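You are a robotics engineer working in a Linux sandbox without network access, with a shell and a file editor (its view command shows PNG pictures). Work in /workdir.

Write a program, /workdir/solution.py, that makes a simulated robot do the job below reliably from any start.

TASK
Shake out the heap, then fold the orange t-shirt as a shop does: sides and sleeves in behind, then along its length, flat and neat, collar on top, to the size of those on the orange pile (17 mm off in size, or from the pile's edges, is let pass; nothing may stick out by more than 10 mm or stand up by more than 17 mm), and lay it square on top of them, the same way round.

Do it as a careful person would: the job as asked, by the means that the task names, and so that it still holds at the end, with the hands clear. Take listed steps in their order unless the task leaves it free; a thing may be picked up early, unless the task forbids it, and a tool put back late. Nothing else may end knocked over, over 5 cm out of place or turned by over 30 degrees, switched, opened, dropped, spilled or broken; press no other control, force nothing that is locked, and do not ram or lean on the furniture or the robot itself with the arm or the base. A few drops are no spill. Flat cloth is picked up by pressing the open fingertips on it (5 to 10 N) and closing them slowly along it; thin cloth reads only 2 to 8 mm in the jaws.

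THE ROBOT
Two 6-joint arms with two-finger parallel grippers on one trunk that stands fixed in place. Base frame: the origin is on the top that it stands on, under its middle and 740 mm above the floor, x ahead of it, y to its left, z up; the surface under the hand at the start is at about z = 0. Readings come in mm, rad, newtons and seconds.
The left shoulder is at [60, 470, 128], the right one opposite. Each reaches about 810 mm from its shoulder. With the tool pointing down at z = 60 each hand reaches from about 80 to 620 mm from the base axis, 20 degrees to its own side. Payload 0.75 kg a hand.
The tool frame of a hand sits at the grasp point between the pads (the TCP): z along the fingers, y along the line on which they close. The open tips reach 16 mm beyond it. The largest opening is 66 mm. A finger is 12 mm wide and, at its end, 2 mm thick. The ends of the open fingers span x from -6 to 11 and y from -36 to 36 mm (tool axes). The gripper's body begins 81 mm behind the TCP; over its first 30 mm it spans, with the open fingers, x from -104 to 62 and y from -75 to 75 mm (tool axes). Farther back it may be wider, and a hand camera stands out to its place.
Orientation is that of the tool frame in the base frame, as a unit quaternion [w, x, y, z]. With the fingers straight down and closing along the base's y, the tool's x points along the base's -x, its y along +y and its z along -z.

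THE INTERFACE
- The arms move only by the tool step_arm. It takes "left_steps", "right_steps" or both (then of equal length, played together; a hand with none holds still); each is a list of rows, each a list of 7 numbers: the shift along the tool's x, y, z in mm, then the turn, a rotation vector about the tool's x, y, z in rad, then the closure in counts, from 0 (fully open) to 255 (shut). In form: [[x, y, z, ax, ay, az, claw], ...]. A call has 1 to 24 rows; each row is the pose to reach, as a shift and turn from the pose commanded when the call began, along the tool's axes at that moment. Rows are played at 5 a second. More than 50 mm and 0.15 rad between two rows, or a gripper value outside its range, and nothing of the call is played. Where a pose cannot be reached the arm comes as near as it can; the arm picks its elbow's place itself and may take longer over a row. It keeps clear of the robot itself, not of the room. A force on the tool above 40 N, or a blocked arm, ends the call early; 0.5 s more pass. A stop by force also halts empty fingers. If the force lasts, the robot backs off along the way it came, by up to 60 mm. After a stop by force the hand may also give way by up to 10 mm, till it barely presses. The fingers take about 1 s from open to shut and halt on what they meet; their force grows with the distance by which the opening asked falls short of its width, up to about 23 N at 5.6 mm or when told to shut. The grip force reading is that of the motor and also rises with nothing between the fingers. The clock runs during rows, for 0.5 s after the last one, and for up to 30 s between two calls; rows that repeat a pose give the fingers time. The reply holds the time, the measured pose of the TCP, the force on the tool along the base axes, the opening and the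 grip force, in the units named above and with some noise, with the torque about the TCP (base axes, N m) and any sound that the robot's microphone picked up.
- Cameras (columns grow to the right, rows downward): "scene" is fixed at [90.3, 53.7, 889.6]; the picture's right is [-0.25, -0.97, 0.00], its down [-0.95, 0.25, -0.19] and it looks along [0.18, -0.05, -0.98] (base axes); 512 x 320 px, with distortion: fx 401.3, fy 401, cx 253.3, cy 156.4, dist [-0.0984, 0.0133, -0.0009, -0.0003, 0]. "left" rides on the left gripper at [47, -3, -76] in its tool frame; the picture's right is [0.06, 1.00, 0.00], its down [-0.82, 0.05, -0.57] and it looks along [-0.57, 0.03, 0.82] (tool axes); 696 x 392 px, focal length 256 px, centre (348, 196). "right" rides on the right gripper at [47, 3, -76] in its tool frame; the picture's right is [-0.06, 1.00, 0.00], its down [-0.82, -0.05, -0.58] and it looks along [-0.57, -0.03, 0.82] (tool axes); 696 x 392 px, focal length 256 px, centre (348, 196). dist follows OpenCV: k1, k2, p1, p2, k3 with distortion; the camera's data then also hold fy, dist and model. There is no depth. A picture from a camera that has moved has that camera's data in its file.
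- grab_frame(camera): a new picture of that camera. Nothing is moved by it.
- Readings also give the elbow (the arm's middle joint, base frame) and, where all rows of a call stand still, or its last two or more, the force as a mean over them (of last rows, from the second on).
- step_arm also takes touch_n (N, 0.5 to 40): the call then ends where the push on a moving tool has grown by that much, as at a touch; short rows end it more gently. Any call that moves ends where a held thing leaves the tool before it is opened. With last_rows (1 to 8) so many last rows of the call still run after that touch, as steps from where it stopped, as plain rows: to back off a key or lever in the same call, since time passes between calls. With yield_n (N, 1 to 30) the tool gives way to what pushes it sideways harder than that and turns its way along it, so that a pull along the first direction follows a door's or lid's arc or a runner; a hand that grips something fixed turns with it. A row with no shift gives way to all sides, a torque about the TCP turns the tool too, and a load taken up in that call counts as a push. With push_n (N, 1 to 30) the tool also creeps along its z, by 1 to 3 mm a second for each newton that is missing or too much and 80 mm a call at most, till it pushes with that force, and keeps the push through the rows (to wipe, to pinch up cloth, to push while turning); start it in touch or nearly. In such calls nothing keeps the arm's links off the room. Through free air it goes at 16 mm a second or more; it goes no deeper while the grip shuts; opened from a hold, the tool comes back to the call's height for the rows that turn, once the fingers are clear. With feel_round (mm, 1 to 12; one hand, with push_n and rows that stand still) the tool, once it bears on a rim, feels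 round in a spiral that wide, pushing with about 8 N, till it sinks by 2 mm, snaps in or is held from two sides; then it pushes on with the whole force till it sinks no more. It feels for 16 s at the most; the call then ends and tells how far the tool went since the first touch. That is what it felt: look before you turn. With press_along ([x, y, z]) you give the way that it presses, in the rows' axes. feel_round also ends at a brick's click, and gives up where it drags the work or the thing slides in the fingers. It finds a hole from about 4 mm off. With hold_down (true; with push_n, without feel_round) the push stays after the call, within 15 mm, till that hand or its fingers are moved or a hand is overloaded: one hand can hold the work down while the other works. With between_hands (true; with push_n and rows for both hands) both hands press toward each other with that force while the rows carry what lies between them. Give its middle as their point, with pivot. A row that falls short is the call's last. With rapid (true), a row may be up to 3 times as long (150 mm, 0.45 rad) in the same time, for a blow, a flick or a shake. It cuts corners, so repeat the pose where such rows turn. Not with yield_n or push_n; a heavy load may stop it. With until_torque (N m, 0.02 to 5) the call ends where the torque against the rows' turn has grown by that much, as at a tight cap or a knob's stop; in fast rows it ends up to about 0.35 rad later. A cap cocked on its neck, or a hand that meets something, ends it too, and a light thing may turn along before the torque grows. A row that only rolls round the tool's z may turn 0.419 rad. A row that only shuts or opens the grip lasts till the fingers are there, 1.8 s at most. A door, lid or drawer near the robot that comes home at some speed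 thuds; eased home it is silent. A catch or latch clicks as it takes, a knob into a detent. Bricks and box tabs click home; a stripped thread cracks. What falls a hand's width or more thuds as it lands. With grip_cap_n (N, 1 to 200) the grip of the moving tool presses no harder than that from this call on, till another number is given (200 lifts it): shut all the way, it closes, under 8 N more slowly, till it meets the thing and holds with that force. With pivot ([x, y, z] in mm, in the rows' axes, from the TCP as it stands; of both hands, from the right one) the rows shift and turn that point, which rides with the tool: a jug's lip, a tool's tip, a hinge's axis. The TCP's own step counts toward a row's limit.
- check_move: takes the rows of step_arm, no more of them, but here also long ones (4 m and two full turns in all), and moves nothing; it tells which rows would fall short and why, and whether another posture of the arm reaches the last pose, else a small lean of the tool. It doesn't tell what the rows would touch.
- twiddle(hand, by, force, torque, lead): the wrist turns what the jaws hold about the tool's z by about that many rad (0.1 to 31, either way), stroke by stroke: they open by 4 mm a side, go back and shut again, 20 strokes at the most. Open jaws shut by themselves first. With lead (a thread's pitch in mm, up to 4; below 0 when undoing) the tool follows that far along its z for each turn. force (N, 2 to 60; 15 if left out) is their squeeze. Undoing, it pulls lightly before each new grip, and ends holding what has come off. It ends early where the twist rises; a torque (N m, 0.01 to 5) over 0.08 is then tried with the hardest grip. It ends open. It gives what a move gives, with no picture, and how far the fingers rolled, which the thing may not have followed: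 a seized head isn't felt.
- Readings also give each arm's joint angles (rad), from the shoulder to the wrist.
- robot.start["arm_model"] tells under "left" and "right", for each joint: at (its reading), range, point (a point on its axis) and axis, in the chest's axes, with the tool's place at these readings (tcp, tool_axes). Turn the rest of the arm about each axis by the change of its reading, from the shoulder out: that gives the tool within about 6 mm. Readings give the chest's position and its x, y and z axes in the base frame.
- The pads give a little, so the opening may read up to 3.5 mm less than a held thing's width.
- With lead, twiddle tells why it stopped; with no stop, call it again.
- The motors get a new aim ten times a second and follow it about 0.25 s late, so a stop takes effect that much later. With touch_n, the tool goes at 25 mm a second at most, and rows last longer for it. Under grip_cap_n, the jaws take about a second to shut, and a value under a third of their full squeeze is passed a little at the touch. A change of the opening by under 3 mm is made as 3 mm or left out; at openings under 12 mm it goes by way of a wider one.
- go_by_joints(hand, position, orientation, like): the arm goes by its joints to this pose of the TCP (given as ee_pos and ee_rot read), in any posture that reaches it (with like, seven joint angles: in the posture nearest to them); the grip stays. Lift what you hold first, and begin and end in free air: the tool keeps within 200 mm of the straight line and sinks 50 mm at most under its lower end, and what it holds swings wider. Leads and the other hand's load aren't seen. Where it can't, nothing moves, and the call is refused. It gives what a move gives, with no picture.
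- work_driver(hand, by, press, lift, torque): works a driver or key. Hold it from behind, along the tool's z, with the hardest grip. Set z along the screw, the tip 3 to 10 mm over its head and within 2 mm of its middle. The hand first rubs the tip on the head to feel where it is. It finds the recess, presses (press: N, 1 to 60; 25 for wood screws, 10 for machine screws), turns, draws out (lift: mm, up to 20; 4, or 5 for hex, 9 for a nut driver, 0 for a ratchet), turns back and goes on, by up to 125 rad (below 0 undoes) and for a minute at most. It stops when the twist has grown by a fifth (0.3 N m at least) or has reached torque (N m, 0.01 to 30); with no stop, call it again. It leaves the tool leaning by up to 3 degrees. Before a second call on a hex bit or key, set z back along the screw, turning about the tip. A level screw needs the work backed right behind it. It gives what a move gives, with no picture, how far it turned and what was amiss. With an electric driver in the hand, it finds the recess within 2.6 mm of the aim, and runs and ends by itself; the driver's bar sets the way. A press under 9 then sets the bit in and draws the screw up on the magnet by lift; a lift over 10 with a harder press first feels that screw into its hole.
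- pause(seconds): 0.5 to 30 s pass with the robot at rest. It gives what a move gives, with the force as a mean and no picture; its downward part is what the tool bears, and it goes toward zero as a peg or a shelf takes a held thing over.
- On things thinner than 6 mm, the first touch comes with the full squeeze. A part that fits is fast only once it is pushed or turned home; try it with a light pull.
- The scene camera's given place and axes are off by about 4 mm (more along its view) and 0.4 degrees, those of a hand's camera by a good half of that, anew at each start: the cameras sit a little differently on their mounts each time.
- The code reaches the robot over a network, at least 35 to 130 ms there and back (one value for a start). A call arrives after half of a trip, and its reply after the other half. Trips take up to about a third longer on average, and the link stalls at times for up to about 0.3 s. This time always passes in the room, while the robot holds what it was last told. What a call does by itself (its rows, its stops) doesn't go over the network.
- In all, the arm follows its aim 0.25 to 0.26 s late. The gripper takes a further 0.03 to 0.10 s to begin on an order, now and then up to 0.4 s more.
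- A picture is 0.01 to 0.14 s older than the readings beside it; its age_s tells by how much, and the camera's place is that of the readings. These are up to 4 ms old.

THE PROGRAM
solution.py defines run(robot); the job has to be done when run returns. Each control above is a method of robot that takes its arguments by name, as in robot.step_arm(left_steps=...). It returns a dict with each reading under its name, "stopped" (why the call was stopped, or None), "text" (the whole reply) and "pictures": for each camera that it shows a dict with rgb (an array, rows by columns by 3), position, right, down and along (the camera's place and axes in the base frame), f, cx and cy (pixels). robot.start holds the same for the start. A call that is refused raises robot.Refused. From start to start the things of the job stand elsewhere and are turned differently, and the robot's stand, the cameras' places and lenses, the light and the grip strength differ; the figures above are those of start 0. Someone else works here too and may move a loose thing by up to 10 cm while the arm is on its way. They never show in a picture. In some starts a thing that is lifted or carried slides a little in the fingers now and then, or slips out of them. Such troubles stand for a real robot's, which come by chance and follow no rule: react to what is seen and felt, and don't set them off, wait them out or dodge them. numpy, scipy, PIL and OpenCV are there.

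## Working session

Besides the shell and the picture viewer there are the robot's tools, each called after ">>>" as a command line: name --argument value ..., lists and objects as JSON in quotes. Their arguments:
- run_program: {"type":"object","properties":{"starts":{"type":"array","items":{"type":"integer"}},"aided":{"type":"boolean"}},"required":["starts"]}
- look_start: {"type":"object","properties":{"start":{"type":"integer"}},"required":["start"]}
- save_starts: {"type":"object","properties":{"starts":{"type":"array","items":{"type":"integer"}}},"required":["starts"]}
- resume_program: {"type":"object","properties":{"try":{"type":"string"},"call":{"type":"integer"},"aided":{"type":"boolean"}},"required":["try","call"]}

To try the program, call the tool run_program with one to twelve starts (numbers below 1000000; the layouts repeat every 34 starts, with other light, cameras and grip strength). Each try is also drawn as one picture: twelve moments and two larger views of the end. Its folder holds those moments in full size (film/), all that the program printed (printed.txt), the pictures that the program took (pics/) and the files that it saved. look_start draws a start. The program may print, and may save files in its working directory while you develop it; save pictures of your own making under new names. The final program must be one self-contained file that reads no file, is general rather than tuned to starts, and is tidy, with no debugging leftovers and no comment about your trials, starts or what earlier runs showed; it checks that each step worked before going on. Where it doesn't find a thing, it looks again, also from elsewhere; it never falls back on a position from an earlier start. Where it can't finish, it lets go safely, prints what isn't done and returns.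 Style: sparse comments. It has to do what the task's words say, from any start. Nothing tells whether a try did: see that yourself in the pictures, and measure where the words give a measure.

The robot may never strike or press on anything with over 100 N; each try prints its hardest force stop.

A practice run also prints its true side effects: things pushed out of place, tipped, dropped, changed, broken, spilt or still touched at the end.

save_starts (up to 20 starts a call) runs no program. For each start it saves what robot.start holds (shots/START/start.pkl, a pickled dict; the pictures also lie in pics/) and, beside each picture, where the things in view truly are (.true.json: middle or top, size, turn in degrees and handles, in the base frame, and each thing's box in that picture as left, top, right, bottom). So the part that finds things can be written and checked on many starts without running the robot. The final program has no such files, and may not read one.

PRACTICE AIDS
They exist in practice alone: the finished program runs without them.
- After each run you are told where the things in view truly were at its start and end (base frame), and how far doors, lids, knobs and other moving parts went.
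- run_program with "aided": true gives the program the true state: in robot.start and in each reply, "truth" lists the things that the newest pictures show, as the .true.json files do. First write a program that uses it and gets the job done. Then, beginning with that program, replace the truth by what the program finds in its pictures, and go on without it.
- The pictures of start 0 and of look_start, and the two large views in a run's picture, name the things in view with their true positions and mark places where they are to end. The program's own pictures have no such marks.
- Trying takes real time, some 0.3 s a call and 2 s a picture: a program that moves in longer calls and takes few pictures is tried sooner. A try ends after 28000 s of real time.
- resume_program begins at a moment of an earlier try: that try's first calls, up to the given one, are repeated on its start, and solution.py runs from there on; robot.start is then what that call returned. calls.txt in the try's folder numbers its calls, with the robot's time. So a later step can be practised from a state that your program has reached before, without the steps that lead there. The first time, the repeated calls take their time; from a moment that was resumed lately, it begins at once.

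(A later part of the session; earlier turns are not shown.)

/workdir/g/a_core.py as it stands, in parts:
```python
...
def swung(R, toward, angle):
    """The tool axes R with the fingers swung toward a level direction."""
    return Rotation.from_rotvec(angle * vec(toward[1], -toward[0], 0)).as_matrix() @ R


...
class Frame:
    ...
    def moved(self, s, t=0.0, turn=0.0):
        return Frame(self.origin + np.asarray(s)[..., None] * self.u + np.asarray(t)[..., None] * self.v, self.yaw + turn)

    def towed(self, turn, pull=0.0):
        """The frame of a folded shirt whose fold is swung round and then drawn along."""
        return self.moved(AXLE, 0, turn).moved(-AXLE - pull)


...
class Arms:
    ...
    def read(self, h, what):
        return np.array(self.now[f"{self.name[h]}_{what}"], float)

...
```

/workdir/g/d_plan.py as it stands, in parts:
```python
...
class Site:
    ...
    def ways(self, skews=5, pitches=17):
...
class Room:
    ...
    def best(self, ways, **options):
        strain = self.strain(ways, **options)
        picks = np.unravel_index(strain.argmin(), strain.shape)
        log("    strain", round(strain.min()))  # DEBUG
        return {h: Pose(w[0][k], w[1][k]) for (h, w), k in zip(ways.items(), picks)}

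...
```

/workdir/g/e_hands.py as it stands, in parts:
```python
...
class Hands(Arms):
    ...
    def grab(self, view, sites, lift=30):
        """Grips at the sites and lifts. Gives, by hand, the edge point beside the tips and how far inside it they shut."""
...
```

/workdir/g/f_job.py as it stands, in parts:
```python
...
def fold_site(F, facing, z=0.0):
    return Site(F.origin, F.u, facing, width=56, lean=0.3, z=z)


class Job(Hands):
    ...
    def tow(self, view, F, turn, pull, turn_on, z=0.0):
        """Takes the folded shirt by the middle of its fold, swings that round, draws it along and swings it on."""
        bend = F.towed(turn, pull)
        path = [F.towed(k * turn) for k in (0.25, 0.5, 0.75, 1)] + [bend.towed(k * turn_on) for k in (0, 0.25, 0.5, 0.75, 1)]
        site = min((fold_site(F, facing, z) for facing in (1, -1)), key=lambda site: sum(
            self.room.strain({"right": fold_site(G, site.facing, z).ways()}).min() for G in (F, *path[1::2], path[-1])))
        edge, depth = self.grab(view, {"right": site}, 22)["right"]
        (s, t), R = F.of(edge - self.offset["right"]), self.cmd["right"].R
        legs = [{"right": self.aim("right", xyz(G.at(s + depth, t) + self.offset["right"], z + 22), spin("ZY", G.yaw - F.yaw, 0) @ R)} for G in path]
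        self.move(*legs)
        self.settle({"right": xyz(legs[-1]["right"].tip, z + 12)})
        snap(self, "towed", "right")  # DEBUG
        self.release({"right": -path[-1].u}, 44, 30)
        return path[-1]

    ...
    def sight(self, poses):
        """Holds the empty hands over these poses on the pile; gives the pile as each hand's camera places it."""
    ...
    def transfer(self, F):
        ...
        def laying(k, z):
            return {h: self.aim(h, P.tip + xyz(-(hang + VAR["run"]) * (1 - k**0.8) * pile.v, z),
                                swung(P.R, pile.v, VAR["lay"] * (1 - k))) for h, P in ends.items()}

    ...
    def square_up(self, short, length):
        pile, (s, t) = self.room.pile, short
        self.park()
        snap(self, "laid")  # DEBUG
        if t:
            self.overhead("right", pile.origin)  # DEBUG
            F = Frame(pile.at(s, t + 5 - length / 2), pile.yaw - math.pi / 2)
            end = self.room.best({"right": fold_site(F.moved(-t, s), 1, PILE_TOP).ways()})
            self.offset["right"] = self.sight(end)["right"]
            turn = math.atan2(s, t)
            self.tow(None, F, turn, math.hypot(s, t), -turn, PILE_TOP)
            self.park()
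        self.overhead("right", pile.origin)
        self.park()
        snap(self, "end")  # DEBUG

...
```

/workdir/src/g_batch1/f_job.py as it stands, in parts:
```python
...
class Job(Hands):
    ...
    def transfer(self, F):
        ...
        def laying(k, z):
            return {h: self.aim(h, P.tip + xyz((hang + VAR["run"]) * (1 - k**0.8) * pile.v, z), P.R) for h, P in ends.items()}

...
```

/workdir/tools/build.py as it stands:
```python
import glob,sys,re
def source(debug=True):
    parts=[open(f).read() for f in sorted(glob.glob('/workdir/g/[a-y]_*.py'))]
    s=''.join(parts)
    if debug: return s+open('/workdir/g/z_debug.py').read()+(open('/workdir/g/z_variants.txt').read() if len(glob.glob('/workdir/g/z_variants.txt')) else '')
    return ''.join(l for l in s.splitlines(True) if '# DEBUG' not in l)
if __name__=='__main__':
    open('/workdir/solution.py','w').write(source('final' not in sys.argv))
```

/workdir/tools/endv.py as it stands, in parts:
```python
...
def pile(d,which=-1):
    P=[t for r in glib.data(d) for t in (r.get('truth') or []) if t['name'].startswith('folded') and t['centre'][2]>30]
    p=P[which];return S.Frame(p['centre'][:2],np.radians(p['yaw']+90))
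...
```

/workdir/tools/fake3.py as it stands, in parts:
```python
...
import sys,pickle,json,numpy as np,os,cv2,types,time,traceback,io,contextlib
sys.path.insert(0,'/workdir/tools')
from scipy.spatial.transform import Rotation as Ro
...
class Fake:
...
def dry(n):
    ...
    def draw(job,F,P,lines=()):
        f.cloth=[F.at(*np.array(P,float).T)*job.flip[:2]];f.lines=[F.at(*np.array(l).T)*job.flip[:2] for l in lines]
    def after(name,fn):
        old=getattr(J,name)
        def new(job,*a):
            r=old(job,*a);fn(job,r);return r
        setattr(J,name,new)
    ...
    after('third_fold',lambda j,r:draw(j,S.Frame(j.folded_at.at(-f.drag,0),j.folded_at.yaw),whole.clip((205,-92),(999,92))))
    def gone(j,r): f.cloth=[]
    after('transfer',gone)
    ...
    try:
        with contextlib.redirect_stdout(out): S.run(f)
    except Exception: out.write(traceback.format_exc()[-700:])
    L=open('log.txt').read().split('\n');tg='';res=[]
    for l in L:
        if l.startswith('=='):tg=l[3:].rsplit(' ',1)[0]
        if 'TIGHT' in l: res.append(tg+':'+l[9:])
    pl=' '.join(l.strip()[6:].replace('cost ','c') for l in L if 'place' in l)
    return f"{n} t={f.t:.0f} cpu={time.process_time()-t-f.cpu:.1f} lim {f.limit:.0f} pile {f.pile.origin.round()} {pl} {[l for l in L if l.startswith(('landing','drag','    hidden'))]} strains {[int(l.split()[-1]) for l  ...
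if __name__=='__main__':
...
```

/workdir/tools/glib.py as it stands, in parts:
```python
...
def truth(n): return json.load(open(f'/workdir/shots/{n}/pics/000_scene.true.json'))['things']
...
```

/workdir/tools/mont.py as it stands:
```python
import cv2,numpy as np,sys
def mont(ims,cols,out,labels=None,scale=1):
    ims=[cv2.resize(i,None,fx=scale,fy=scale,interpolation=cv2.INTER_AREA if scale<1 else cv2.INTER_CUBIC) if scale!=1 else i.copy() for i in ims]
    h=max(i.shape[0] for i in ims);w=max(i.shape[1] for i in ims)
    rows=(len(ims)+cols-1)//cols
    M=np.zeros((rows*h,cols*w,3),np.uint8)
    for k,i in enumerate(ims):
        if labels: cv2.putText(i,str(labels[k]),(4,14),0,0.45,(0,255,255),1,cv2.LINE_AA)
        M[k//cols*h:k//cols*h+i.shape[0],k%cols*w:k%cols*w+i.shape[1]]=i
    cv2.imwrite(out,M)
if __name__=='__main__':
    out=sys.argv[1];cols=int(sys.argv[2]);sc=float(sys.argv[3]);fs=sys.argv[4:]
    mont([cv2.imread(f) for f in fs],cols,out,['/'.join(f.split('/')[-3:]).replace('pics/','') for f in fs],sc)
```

```bash
cd /workdir; cat > /tmp/ed.py <<'E'
def sub(f,a,b,n=1):
    s=open(f).read(); assert s.count(a)>=1,(f,a); open(f,'w').write(s.replace(a,b) if n==0 else s.replace(a,b,n))
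def between(f,a,b,new):
    s=open(f).read(); i=s.index(a); j=s.index(b,i); open(f,'w').write(s[:i]+new+s[j:])
E
cp /tmp/ed.py tools/ed.py; python3 - <<'E'
import sys;sys.path.insert(0,'/workdir/tools')
from ed import *
f='g/f_job.py'
sub(f,'''pile.v, z),
                                swung(P.R, pile.v, VAR["lay"] * (1 - k))) for h, P in ends.items()}''','''pile.v, z), P.R) for h, P in ends.items()}''')
sub(f,'''            end = self.room.best({"right": fold_site(F.moved(-t, s), 1, PILE_TOP).ways()})
            self.offset["right"] = self.sight(end)["right"]
''','')
sub(f,'''        edge, depth = self.grab(view, {"right": site}, 22)["right"]
''','''        if view is None:
            self.offset.update(self.sight(self.room.best({"right": fold_site(path[-1], site.facing, z).ways()})))
        edge, depth = self.grab(view, {"right": site}, 22)["right"]
''')
f='tools/fake3.py'
sub(f,'''    def gone(j,r)''','''    def towed(j,r):
        if not j.laid: draw(j,r.moved(-205),whole.clip((205,-92),(999,92)))
    after('tow',towed)
    def gone(j,r)''')
sub(f,"""('landing','drag','    hidden'))]}""","""('landing','stack','    hidden'))]}""")
E
time OMP_NUM_THREADS=1 python3 tools/fake3.py 2>&1 | cut -c1-520
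```

```text
0 t=225 cpu=7.8 lim 646 pile [  99. -257.] [197. -61.] 0.35 c1 [282. -81.] 0.13 c10 [290. -75.] 0.0 c30 ['stack 223 183 [288. -60.] -0.0 tow 0.2 0 0.3 cost 35 to [362. -41.]', 'stack 222 184 [359. -41.] 0.5 tow -0.0 0 0.0 cost 5 to [359. -41.]', 'landing short 0 0 cost 14'] strains [0, 0, 0, 0, 1, 0, 0, 8, 1]
1 t=224 cpu=8.0 lim 562 pile [345. 298.] [201. -47.] 0.35 c2 [282. -81.] 0.13 c10 [290. -75.] 0.0 c30 ['stack 224 184 [288. -61.] 0.0 tow -0.8 30 -0.3 cost 39 to [128.   3.]', 'stack 224 184 [127.   3.] -1.1 tow -0.0 0 0.0 cost 1 to [127.   3.]', 'landing short 0 0 cost 34'] strains [0, 0, 0, 0, 1, 0, 0, 23, 1]
      : right -19 row 0 [[384.0, -478.0, 196.0]]
2 t=225 cpu=7.7 lim 598 pile [  20. -252.] [165. -47.] 0.35 c3 [282. -81.] 0.13 c10 [240. -93.] 0.0 c36 ['stack 223 184 [239. -79.] -0.0 tow 0.6 0 0.3 cost 35 to [360. -21.]', 'stack 223 184 [358. -22.] 0.9 tow -0.0 0 0.0 cost 1 to [358. -22.]', 'landing short 0 0 cost 21'] strains [0, 0, 0, 0, 0, 1, 0, 12, 1]
      : right -20 row 0 [[384.0, -478.0, 196.0]]
3 t=227 cpu=7.7 lim 742 pile [ 150. -202.] [201. -47.] 0.35 c1 [314. -45.] -0.07 c18 [258. -43.] -0.2 c34 ['stack 222 184 [258. -29.] -0.2 tow 0.8 30 0.0 cost 40 to [393. -29.]', 'stack 223 183 [390. -28.] 0.6 tow -0.0 0 0.0 cost 5 to [390. -28.]', 'landing short 0 0 cost 3'] strains [4, 0, 0, 0, 1, 0, 0, 0, 1]
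4 t=229 cpu=7.9 lim 550 pile [  -7. -217.] [115. -47.] 0.35 c6 [ 300. -127.] 0.0 c10 [222. -57.] 0.34 c38 ['stack 223 184 [189.  29.] 0.34 tow 0.6 120 0.0 cost 40 to [359.  13.]', 'stack 223 183 [356.  11.] 0.94 tow -0.0 0 0.0 cost 4 to [356.  11.]', 'landing short 0 0 cost 18'] strains [0, 0, 0, 4, 2, 4, 0, 0, 2]
      flat: left -4 row 14 [[76.0, 352.0, 112.0]]
      flat: left -6 row 14 [[75.0, 355.0, 112.0]]
5 t=232 cpu=7.9 lim 552 pile [341. 236.] [201. -47.] 0.35 c4 [300. -45.] 0.2 c11 [240. -75.] 0.0 c37 ['stack 224 184 [238. -63.] 0.0 tow -1.2 0 0.0 cost 38 to [93. 36.]', 'stack 222 183 [92. 36.] -1.2 tow -0.0 0 0.0 cost 1 to [92. 36.]', 'landing short 0 0 cost 32'] strains [0, 0, 0, 0, 0, 0, 0, 4, 1, 4, 4, 4]
      lifted: left -40 row 18 [[450.0, -217.0, 260.0]]
      hung: left -10 row 0 [[477.0, -231.0, 252.0]]
      hung: left -7 row 0 [[477.0, -230.0, 233.0]]
      hung: left -46 row 0 [[474.0, -229.0, 229.0]]
6 t=231 cpu=7.9 lim 542 pile [314. 333.] [201. -47.] 0.35 c1 [282. -81.] 0.13 c10 [290. -75.] 0.0 c30 ['stack 223 183 [285. -60.] -0.0 tow -0.8 30 -0.3 cost 39 to [126.   4.]', 'stack 224 184 [122.   5.] -1.1 tow -0.0 0 0.0 cost 1 to [122.   5.]', 'landing short 0 0 cost 67'] strains [0, 0, 0, 0, 1, 0, 0, 41, 1]
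      lifted: left -38 row 17 [[369.0, -263.0, 262.0]]
      lifted: left -10 row 1 [[428.0, -258.0, 258.0]]
      hung: left -9 row 0 [[428.0, -258.0, 246.0]]
      hung: left -7 row 0 [[428.0, -258.0, 233.0]]
      hung: left -12 row 7 [[339.0, -266.0, 165.0]]
7 t=229 cpu=7.9 lim 504 pile [315. 154.] [165. -97.] 0.35 c10 [250.   5.] 0.0 c22 [204. -43.] 0.26 c52 ['stack 223 183 [183.  28.] 0.26 tow -0.4 120 -0.3 cost 73 to [ 61. -82.]', 'stack 224 184 [ 61. -82.] -0.44 tow -0.0 0 0.0 cost 18 to [ 61. -82.]', 'landing short 0 0 cost 13'] strains [14, 0, 0, 4, 1, 0, 0, 9, 7]
      : left -21 row 0 [[385.0, 478.0, 263.0]]
      flat: left -21 row 17 [[79.0, 372.0, 98.0]]
      flat: left -10 row 4 [[1.0, 387.0, 21.0]]
      flat: left -24 row 16 [[82.0, 377.0, 103.0]]
      flat: left -13 row 4 [[-0.0, 391.0, 21.0]]
8 t=231 cpu=7.9 lim 548 pile [ -40. -235.] [115. -47.] 0.35 c6 [282. -81.] 0.13 c10 [222. -57.] 0.34 c38 ['stack 223 183 [190.  32.] 0.34 tow 0.6 120 0.0 cost 40 to [361.  16.]', 'stack 224 184 [359.  16.] 0.94 tow -0.0 0 0.0 cost 2 to [359.  16.]', 'landing short 0 0 cost 36'] strains [0, 0, 0, 4, 2, 4, 0, 19, 1, 5, 4, 4]
      : left -20 row 0 [[384.0, 388.0, 228.0]]
      flat: left 2 row 14 [[85.0, 352.0, 122.0]]
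      flat: left -7 row 14 [[75.0, 356.0, 112.0]]
      hung: left 2 row 0 [[-162.0, -169.0, 234.0]]
      hung: left 1 row 1 [[-162.0, -169.0, 232.0]]
9 t=229 cpu=7.7 lim 690 pile [  78. -217.] [201. -47.] 0.35 c1 [300. -45.] 0.2 c13 [276. -75.] -0.13 c31 ['stack 221 183 [277. -40.] -0.14 tow -0.0 30 0.6 cost 39 to [363. -55.]', 'stack 223 183 [358. -54.] 0.46 tow -0.0 0 0.0 cost 7 to [358. -54.]', 'landing short 0 0 cost 8'] strains [4, 0, 0, 0, 1, 0, 0, 4, 1]
10 t=226 cpu=8.0 lim 742 pile [ 120. -252.] [197. -61.] 0.35 c1 [336. -81.] 0.14 c13 [290. -75.] 0.0 c30 ['stack 222 183 [286. -61.] 0.0 tow 0.2 0 0.3 cost 35 to [361. -42.]', 'stack 222 183 [357. -42.] 0.5 tow -0.0 0 0.0 cost 5 to [357. -42.]', 'landing short 0 0 cost 13'] strains [6, 0, 0, 0, 1, 0, 0, 8, 1]
11 t=227 cpu=8.0 lim 752 pile [ 181. -209.] [201. -47.] 0.35 c1 [318. -45.] 0.0 c17 [276. -57.] -0.13 c32 ['stack 222 182 [275. -42.] -0.13 tow 0.2 0 0.6 cost 38 to [391. -11.]', 'stack 223 183 [388. -11.] 0.67 tow -0.0 0 0.0 cost 5 to [388. -11.]', 'landing short 0 0 cost 11'] strains [0, 0, 0, 0, 0, 0, 0, 8, 1]
12 t=226 cpu=7.9 lim 556 pile [321. 254.] [183. -11.] 0.35 c3 [282. -81.] 0.13 c10 [290. -75.] 0.0 c30 ['stack 223 184 [288. -62.] 0.0 tow -0.8 30 -0.3 cost 39 to [129.   2.]', 'stack 224 184 [129.   1.] -1.1 tow -0.0 0 0.0 cost 1 to [129.   1.]', 'landing short 0 0 cost 28'] strains [0, 1, 0, 0, 1, 0, 0, 15, 1]
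      : left -20 row 0 [[384.0, 478.0, 226.0]]
13 t=227 cpu=7.8 lim 560 pile [324. 267.] [201. -47.] 0.35 c2 [282. -81.] 0.13 c10 [290. -75.] 0.0 c30 ['stack 223 184 [288. -62.] 0.0 tow -0.8 30 -0.3 cost 39 to [128.   2.]', 'stack 222 183 [126.   1.] -1.1 tow -0.0 0 0.0 cost 1 to [126.   1.]', 'landing short 0 0 cost 34'] strains [0, 0, 0, 0, 1, 0, 0, 15, 1]
      lifted: left -8 row 12 [[410.0, -218.0, 261.0]]
14 t=224 cpu=7.8 lim 742 pile [ 190. -245.] [197. -61.] 0.35 c1 [264. -81.] 0.13 c15 [240. -93.] -0.07 c34 ['stack 223 183 [243. -59.] -0.07 tow 0.2 0 0.6 cost 34 to [357. -20.]', 'stack 222 183 [357. -19.] 0.73 tow -0.0 0 0.0 cost 1 to [357. -19.]', 'landing short 0 0 cost 13'] strains [11, 0, 0, 0, 0, 0, 0, 8, 1]
15 t=228 cpu=7.9 lim 514 pile [252. 191.] [151. -15.] 0.35 c8 [282. -27.] 0.06 c17 [222. -43.] -0.13 c47 ['stack 223 184 [223. -10.] -0.13 tow -0.8 30 -0.3 cost 39 to [73. 74.]', 'stack 224 184 [70. 72.] -1.23 tow -0.0 0 0.0 cost 1 to [70. 72.]', 'landing short 0 0 cost 12'] strains [27, 0, 0, 0, 0, 2, 0, 4, 1, 4, 4, 4, 4, 4, 4, 4, 4]
      : left -20 row 0 [[385.0, 477.0, 262.0]]
      flat: right -1 row 1 [[133.0, -16.0, 6.0]]
      flat: right 0 row 0 [[135.0, -18.0, 8.0]]
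      flat: right -1 row 1 [[133.0, -16.0, 6.0]]
      flat: right 0 row 0 [[135.0, -18.0, 8.0]]
16 t=225 cpu=6.4 lim 698 pile [  89. -270.] [197. -61.] 0.35 c1 [ 332. -127.] 0.0 c10 [290. -75.] 0.0 c30 ['stack 221 183 [286. -62.] -0.0 tow 0.2 0 0.3 cost 35 to [360. -43.]', 'stack 223 183 [357. -43.] 0.5 tow -0.0 0 0.0 cost 5 to [357. -43.]', 'landing short 0 0 cost 18'] strains [0, 0, 0, 0, 1, 0, 0, 12, 1]
      : right -23 row 0 [[387.0, -476.0, 273.0]]
17 t=226 cpu=6.4 lim 742 pile [ 164. -238.] [197. -61.] 0.35 c1 [300. -45.] 0.2 c11 [290. -75.] 0.0 c30 ['stack 222 184 [288. -62.] 0.0 tow 0.2 0 0.3 cost 35 to [362. -43.]', 'stack 222 184 [359. -44.] 0.5 tow -0.0 0 0.0 cost 5 to [359. -44.]', 'landing short 0 0 cost 53'] strains [4, 0, 0, 0, 1, 0, 0, 50, 1]
      : left 1 row 0 [[363.0, 274.0, 228.0]]
18 t=229 cpu=5.0 lim 534 pile [  -3. -210.] [101. -47.] 0.35 c7 [300. -81.] 0.13 c12 [222. -57.] 0.34 c38 ['stack 223 183 [189.  32.] 0.34 tow 0.6 120 0.0 cost 40 to [360.  16.]', 'stack 223 183 [356.  17.] 0.94 tow -0.0 0 0.0 cost 5 to [356.  17.]', 'landing short 0 0 cost 16'] strains [0, 0, 0, 4, 2, 4, 0, 4, 2, 4, 4, 4, 4, 4, 4, 4, 4]
      flat: left -5 row 14 [[76.0, 353.0, 112.0]]
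      flat: left -6 row 14 [[75.0, 355.0, 112.0]]
19 t=212 cpu=4.4 lim 598 pile [   6. -219.] [165. -47.] 0.35 c3 [300. -81.] 0.13 c11 [240. -93.] 0.0 c36 ['stack 223 184 [ 237. -138.] 0.0 tow -0.0 0 0.0 cost 15 to [ 237. -138.]', 'landing short 0 0 cost 13'] strains [4, 0, 0, 0, 0, 1, 1, 5]
20 t=226 cpu=5.0 lim 552 pile [351. 309.] [201. -47.] 0.35 c1 [ 300. -127.] 0.0 c10 [290. -75.] 0.0 c30 ['stack 223 184 [288. -62.] 0.0 tow -0.8 30 -0.3 cost 39 to [128.   2.]', 'stack 224 185 [126.   2.] -1.1 tow -0.0 0 0.0 cost 1 to [126.   2.]', 'landing short 0 0 cost 72'] strains [0, 0, 0, 0, 1, 0, 0, 24, 1]
      : right -19 row 0 [[384.0, -478.0, 197.0]]
      lifted: left -21 row 19 [[473.0, -247.0, 259.0]]
      hung: left -20 row 0 [[473.0, -247.0, 247.0]]
      hung: left -18 row 0 [[473.0, -247.0, 234.0]]
      hung: left -15 row 0 [[468.0, -247.0, 229.0]]
21 t=248 cpu=5.0 lim 554 pile [309. 376.] [197. -61.] 0.35 c1 [ 300. -127.] 0.0 c10 [290. -75.] 0.0 c30 ['stack 225 184 [287. -61.] -0.0 tow -0.8 30 -0.3 cost 39 to [128.   4.]', 'stack 224 184 [126.   4.] -1.1 tow -0.0 0 0.0 cost 1 to [126.   4.]', 'landing short -50 140 cost 89'] strains [0, 0, 0, 0, 1, 0, 0, 13, 1, 0, 0]
      : right -19 row 0 [[384.0, -477.0, 196.0]]
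      lifted: left -2 row 18 [[307.0, -256.0, 260.0]]
22 t=64 cpu=2.1 lim 554 pile [331. 136.] [165. -79.] 0.35 c10 [ 300. -263.] 0.0 c28 [190.  57.] -0.33 c55 [] strains [1, 0]
      : left -20 row 0 [[384.0, 477.0, 257.0]]
Trouble: the shirt does not lie spread out.
Not done: the shirt does not lie neatly folded on the pile.
23 t=237 cpu=5.5 lim 546 pile [ -40. -250.] [115. -47.] 0.35 c6 [ 282. -177.] 0.0 c13 [240. -75.] 0.13 c68 ['    hidden [186. 299.]', '    hidden [186. 299.]', '    hidden [184. 298.]', 'stack 222 184 [233. -38.] 0.13 tow 0.8 30 0.0 cost 36 to [361.   5.]', 'stack 223 183 [358.   8.] 0.93 tow -0.0 0 0.0 cost 2 to [358.   8.]', 'landing short 0 0 cost 47'] strains [0, 0, 0, 0, 0, 2, 0, 29, 1, 4, 6, 4, 4, 6, 5]
      flat: left -15 row 4 [[91.0, 378.0, 17.0]]
      flat: left 1 row 0 [[96.0, 362.0, 47.0]]
      flat: left -14 row 4 [[91.0, 377.0, 17.0]]
24 t=261 cpu=5.2 lim 496 pile [ -96. -222.] [ 65. -47.] 0.35 c9 [ 232. -109.] 0.0 c10 [190. -75.] 0.27 c33 ['stack 225 184 [159.  33.] 0.27 tow 0.6 180 0.0 cost 43 to [374. -34.]', 'stack 223 184 [371. -35.] 0.87 tow -0.0 0 0.0 cost 1 to [371. -35.]', 'landing short 0 100 cost 57'] strains [0, 0, 0, 2, 0, 7, 0, 0, 1, 0, 0]
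      flat: left 1 row 14 [[73.0, 343.0, 112.0]]
      flat: left 0 row 14 [[73.0, 344.0, 112.0]]
      dragged: left -1 row 7 [[79.0, 38.0, 165.0]]
      towed: right -44 row 4 [[-37.0, -321.0, 181.0]]
25 t=258 cpu=5.1 lim 532 pile [ -85. -200.] [101. -47.] 0.35 c7 [ 232. -109.] 0.0 c10 [190. -75.] 0.27 c33 ['stack 223 184 [159.  31.] 0.27 tow 0.4 150 0.3 cost 43 to [339. -24.]', 'stack 223 184 [337. -26.] 0.98 tow -0.0 0 0.0 cost 3 to [337. -26.]', 'landing short 0 140 cost 53'] strains [0, 0, 0, 4, 0, 7, 0, 0, 2, 0, 0]
      flat: left 1 row 14 [[73.0, 343.0, 112.0]]
      flat: left -1 row 14 [[72.0, 346.0, 112.0]]
      towed: right -34 row 7 [[9.0, -296.0, 186.0]]
26 t=229 cpu=5.1 lim 650 pile [  33. -202.] [197. -61.] 0.35 c1 [300. -45.] 0.2 c11 [290. -75.] 0.0 c30 ['stack 224 184 [287. -60.] 0.0 tow 0.2 0 0.3 cost 35 to [361. -41.]', 'stack 224 185 [358. -39.] 0.5 tow -0.0 0 0.0 cost 5 to [358. -39.]', 'landing short 0 0 cost 16'] strains [0, 0, 0, 0, 1, 0, 0, 8, 1]
      : right -20 row 0 [[384.0, -478.0, 196.0]]
27 t=261 cpu=5.1 lim 540 pile [ -70. -235.] [ 97. -47.] 0.35 c7 [ 286. -127.] 0.0 c10 [190. -75.] 0.27 c33 ['stack 223 183 [158.  33.] 0.27 tow 0.6 180 0.0 cost 43 to [373. -33.]', 'stack 223 183 [369. -35.] 0.87 tow -0.0 0 0.0 cost 1 to [369. -35.]', 'landing short 0 160 cost 61'] strains [0, 0, 0, 2, 0, 7, 0, 8, 1, 0, 0]
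      : left -1 row 0 [[365.0, 296.0, 228.0]]
      flat: left 0 row 14 [[73.0, 344.0, 112.0]]
      flat: left 0 row 14 [[73.0, 345.0, 112.0]]
      dragged: left -1 row 7 [[80.0, 38.0, 165.0]]
      towed: right -32 row 7 [[15.0, -314.0, 186.0]]
28 t=249 cpu=5.1 lim 548 pile [351. 392.] [197. -61.] 0.35 c1 [282. -81.] 0.13 c10 [290. -75.] 0.0 c30 ['stack 221 184 [287. -62.] 0.0 tow -0.8 30 -0.3 cost 39 to [127.   2.]', 'stack 224 184 [124.  -0.] -1.09 tow -0.0 0 0.0 cost 1 to [124.  -0.]', 'landing short -75 180 cost 186'] strains [0, 0, 0, 0, 1, 0, 0, 102, 1, 0, 0]
      stack: right -9 row 19 [[93.0, -359.0, 116.0]]
29 t=230 cpu=5.0 lim 606 pile [  46. -238.] [165. -47.] 0.35 c3 [300. -45.] 0.2 c11 [276. -75.] 0.07 c37 ['stack 223 183 [273. -59.] 0.07 tow 0.4 0 0.3 cost 33 to [370. -16.]', 'stack 223 183 [367. -15.] 0.77 tow -0.0 0 0.0 cost 1 to [367. -15.]', 'landing short 0 0 cost 10'] strains [0, 0, 0, 0, 1, 0, 0, 0, 1]
30 t=258 cpu=5.1 lim 552 pile [327. 384.] [197. -61.] 0.35 c1 [ 300. -127.] 0.0 c10 [290. -75.] 0.0 c30 ['stack 223 184 [286. -62.] 0.0 tow -0.8 30 -0.3 cost 39 to [127.   2.]', 'stack 224 184 [124.   1.] -1.1 tow -0.0 0 0.0 cost 1 to [124.   1.]', 'landing short -25 60 cost 222'] strains [0, 0, 0, 0, 1, 0, 0, 125, 1, 0, 0]
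      lifted: left -6 row 23 [[331.0, -294.0, 261.0]]
      lifted: left -79 row 2 [[354.0, -293.0, 260.0]]
      hung: left -22 row 0 [[388.0, -293.0, 252.0]]
      hung: left -20 row 0 [[388.0, -293.0, 233.0]]
      hung: left -48 row 0 [[385.0, -293.0, 229.0]]
      landed: right -21 row 5 [[137.0, -424.0, 69.0]]
      landed: right -5 row 0 [[151.0, -416.0, 99.0]]
31 t=230 cpu=5.6 lim 760 pile [ 199. -219.] [201. -47.] 0.35 c1 [382. -95.] -0.2 c25 [222. -57.] -0.26 c57 ['    hidden [261. 317.]', '    hidden [261. 317.]', '    hidden [261. 317.]', 'stack 223 183 [230. -22.] -0.26 tow 0.4 0 0.6 cost 42 to [374.  13.]', 'stack 222 183 [372.  14.] 0.74 tow -0.0 0 0.0 cost 1 to [372.  14.]', 'landing short 0 0 cost 5'] strains [0, 0, 0, 0, 0, 1, 0, 0, 1]
      flat: right -1 row 1 [[137.0, -19.0, 6.0]]
      flat: right 0 row 0 [[139.0, -21.0, 8.0]]
      flat: right -1 row 1 [[137.0, -19.0, 6.0]]
      flat: right 0 row 0 [[139.0, -21.0, 8.0]]
32 t=232 cpu=5.1 lim 558 pile [351. 156.] [201. -61.] 0.35 c9 [232.   5.] 0.0 c23 [190.  57.] -0.33 c55 ['stack 223 185 [173.  13.] -0.33 tow -0.0 30 -0.9 cost 37 to [67. 79.]', 'stack 223 184 [66. 78.] -1.23 tow -0.0 0 0.0 cost 1 to [66. 78.]', 'landing short 0 0 cost 13'] strains [25, 0, 0, 0, 1, 0, 0, 8, 1]
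      : left -20 row 0 [[385.0, 477.0, 255.0]]
33 t=213 cpu=4.5 lim 594 pile [ -23. -249.] [165. -47.] 0.35 c3 [ 300. -127.] 0.0 c10 [240. -93.] 0.0 c36 ['stack 222 184 [ 237. -136.] -0.0 tow -0.0 0 0.0 cost 16 to [ 237. -136.]', 'landing short 0 0 cost 34'] strains [0, 0, 0, 0, 0, 1, 17, 4, 7, 5, 5, 5, 4, 4, 4, 4]
real	3m3.859s
user	5m49.390s
sys	0m7.827s
```

```bash
cd /workdir; grep -H "^pile hand\|sight" runs/016_*/log.txt | sed 's/runs.016_start//;s/.log.txt//' | cut -c1-220; python3 - <<'E'
import sys;sys.path.insert(0,'tools');import glib
for n in (0,1,3):
    for t in glib.truth(n): print(n,{k:v for k,v in t.items() if k in('name','centre','size','yaw','top_z')})
E
python3 tools/endv.py '016_*' 'over' 4
```

```text
35:pile hand [ 347. -294.] -2.767 scene [ 344. -297.] -2.793 1.0
35:pile hand [ 347. -294.] -2.767 scene [ 344. -297.] -2.793 1.0
35:    sight {'right': ([451.0, -340.0, 62.0], [-3.0, 9.0], np.float64(-2.778)), 'left': ([399.0, -197.0, 62.0], [-8.0, -4.0], np.float64(-2.744))}
36:pile hand [  34. -248.] -0.033 scene [   9. -240.] -0.078 0.7
36:pile hand [  32. -250.] -0.043 scene [   8. -242.] -0.088 0.69
36:    sight {'left': ([-10.0, -162.0, 62.0], [10.0, -9.0], np.float64(-0.11)), 'right': ([-24.0, -322.0, 62.0], [4.0, 22.0], np.float64(-0.107))}
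36:    sight {'right': ([-80.0, -234.0, 58.0], [13.0, 7.0], np.float64(-0.043))}
37:pile hand [ 129. -215.] 0.186 scene [ 160. -200.] 0.119 1.0
37:pile hand [ 140. -252.] 1.724 scene [ 161. -238.] 1.634 0.94
37:    sight {'right': ([82.0, -148.0, 62.0], [-17.0, -23.0], np.float64(1.671)), 'left': ([225.0, -139.0, 62.0], [1.0, -12.0], np.float64(1.731))}
38:pile hand [ -14. -227.] 0.365 scene [ -19. -217.] 0.312 0.61
38:pile hand [ -23. -238.] 0.256 scene [ -22. -228.] 0.211 0.6
38:    sight {'left': ([-24.0, -148.0, 62.0], [-4.0, 2.0], np.float64(0.211)), 'right': ([9.0, -301.0, 62.0], [-15.0, -18.0], np.float64(0.166))}
38:    sight {'right': ([-110.0, -246.0, 58.0], [8.0, -11.0], np.float64(0.223))}
39:pile hand [ 350. -214.] 2.775 scene [ 344. -238.] 2.719 1.0
39:pile hand [ 348. -214.] 2.771 scene [ 344. -238.] 2.722 1.0
39:    sight {'right': ([279.0, -298.0, 62.0], [25.0, -0.0], np.float64(2.79)), 'left': ([343.0, -153.0, 62.0], [3.0, -0.0], np.float64(2.7))}
39:    sight {'right': ([426.0, -274.0, 58.0], [-4.0, -0.0], np.float64(2.726))}
41:pile hand [ 341. -166.] -3.064 scene [ 310. -150.] -3.019 1.0
45:pile hand [ 180. -191.] -0.063 scene [ 180. -200.] -0.07 1.0
45:pile hand [ 178. -209.] -0.039 scene [ 178. -210.] -0.08 1.0
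45:    sight {'left': ([100.0, -121.0, 62.0], [-0.0, -11.0], np.float64(-0.155)), 'right': ([87.0, -290.0, 62.0], [-7.0, 12.0], np.float64(-0.099))}
46:pile hand [ 323. -252.] 3.054 scene [ 319. -258.] 3.058 0.98
46:pile hand [ 323. -252.] 3.058 scene [ 319. -258.] 3.058 0.98
46:    sight {'right': ([397.0, -342.0, 62.0], [0.0, 20.0], np.float64(3.035)), 'left': ([410.0, -188.0, 62.0], [-7.0, -0.0], np.float64(3.099))}
58:pile hand [-102. -258.] 0.354 scene [-100. -235.] 0.316 0.65
64:pile hand [ 304. -364.] -3.053 scene [ 328. -397.] -3.109 1.0
64:pile hand [ 304. -364.] -3.053 scene [ 328. -397.] -3.109 1.0
64:    sight {'right': ([412.0, -356.0, 62.0], [8.0, 40.0], np.float64(-3.147)), 'left': ([407.0, -194.0, 62.0], [-10.0, 17.0], np.float64(-3.109))}
64:    sight {'right': ([331.0, -480.0, 58.0], [7.0, 37.0], np.float64(-3.049))}
67:pile hand [ -39. -246.] 0.09 scene [ -22. -238.] 0.019 0.94
67:pile hand [ -39. -245.] 0.116 scene [ -22. -238.] 0.015 0.95
67:    sight {'left': ([-8.0, -157.0, 62.0], [-14.0, -11.0], np.float64(0.052)), 'right': ([-5.0, -321.0, 62.0], [-28.0, -6.0], np.float64(-0.034))}
68:pile hand [ 102. -273.] -0.007 scene [  99. -248.] -0.089 0.97
68:pile hand [ 102. -273.] -0.007 scene [  99. -248.] -0.089 0.97
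68:    sight {'left': ([21.0, -165.0, 62.0], [4.0, -12.0], np.float64(-0.134)), 'right': ([8.0, -317.0, 62.0], [16.0, 6.0], np.float64(-0.037))}
0 {'name': 'orange t-shirt', 'centre': [296.0, 54.0, 32.0], 'top_z': 111.0}
0 {'name': 'folded orange t-shirt', 'centre': [99.0, -257.0, 39.0], 'size': [189.0, 229.0, 21.0], 'yaw': -95.0}
0 {'name': 'folded orange t-shirt', 'centre': [109.0, -259.0, 18.0], 'size': [189.0, 229.0, 21.0], 'yaw': -98.0}
0 {'name': 'shirt board', 'centre': [96.0, -252.0, 4.0], 'size': [230.0, 280.0, 8.0], 'yaw': -97.0}
1 {'name': 'orange t-shirt', 'centre': [114.0, 34.0, 32.0], 'top_z': 111.0}
1 {'name': 'folded orange t-shirt', 'centre': [345.0, 298.0, 39.0], 'size': [189.0, 229.0, 21.0], 'yaw': 71.0}
1 {'name': 'folded orange t-shirt', 'centre': [335.0, 295.0, 18.0], 'size': [189.0, 229.0, 21.0], 'yaw': 69.0}
1 {'name': 'shirt board', 'centre': [346.0, 292.0, 4.0], 'size': [230.0, 280.0, 8.0], 'yaw': 70.0}
3 {'name': 'orange t-shirt', 'centre': [389.0, 28.0, 32.0], 'top_z': 111.0}
3 {'name': 'folded orange t-shirt', 'centre': [150.0, -202.0, 39.0], 'size': [189.0, 229.0, 21.0], 'yaw': -83.0}
3 {'name': 'folded orange t-shirt', 'centre': [162.0, -193.0, 18.0], 'size': [189.0, 229.0, 21.0], 'yaw': -85.0}
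3 {'name': 'shirt board', 'centre': [147.0, -198.0, 4.0], 'size': [230.0, 280.0, 8.0], 'yaw': -84.0}
```

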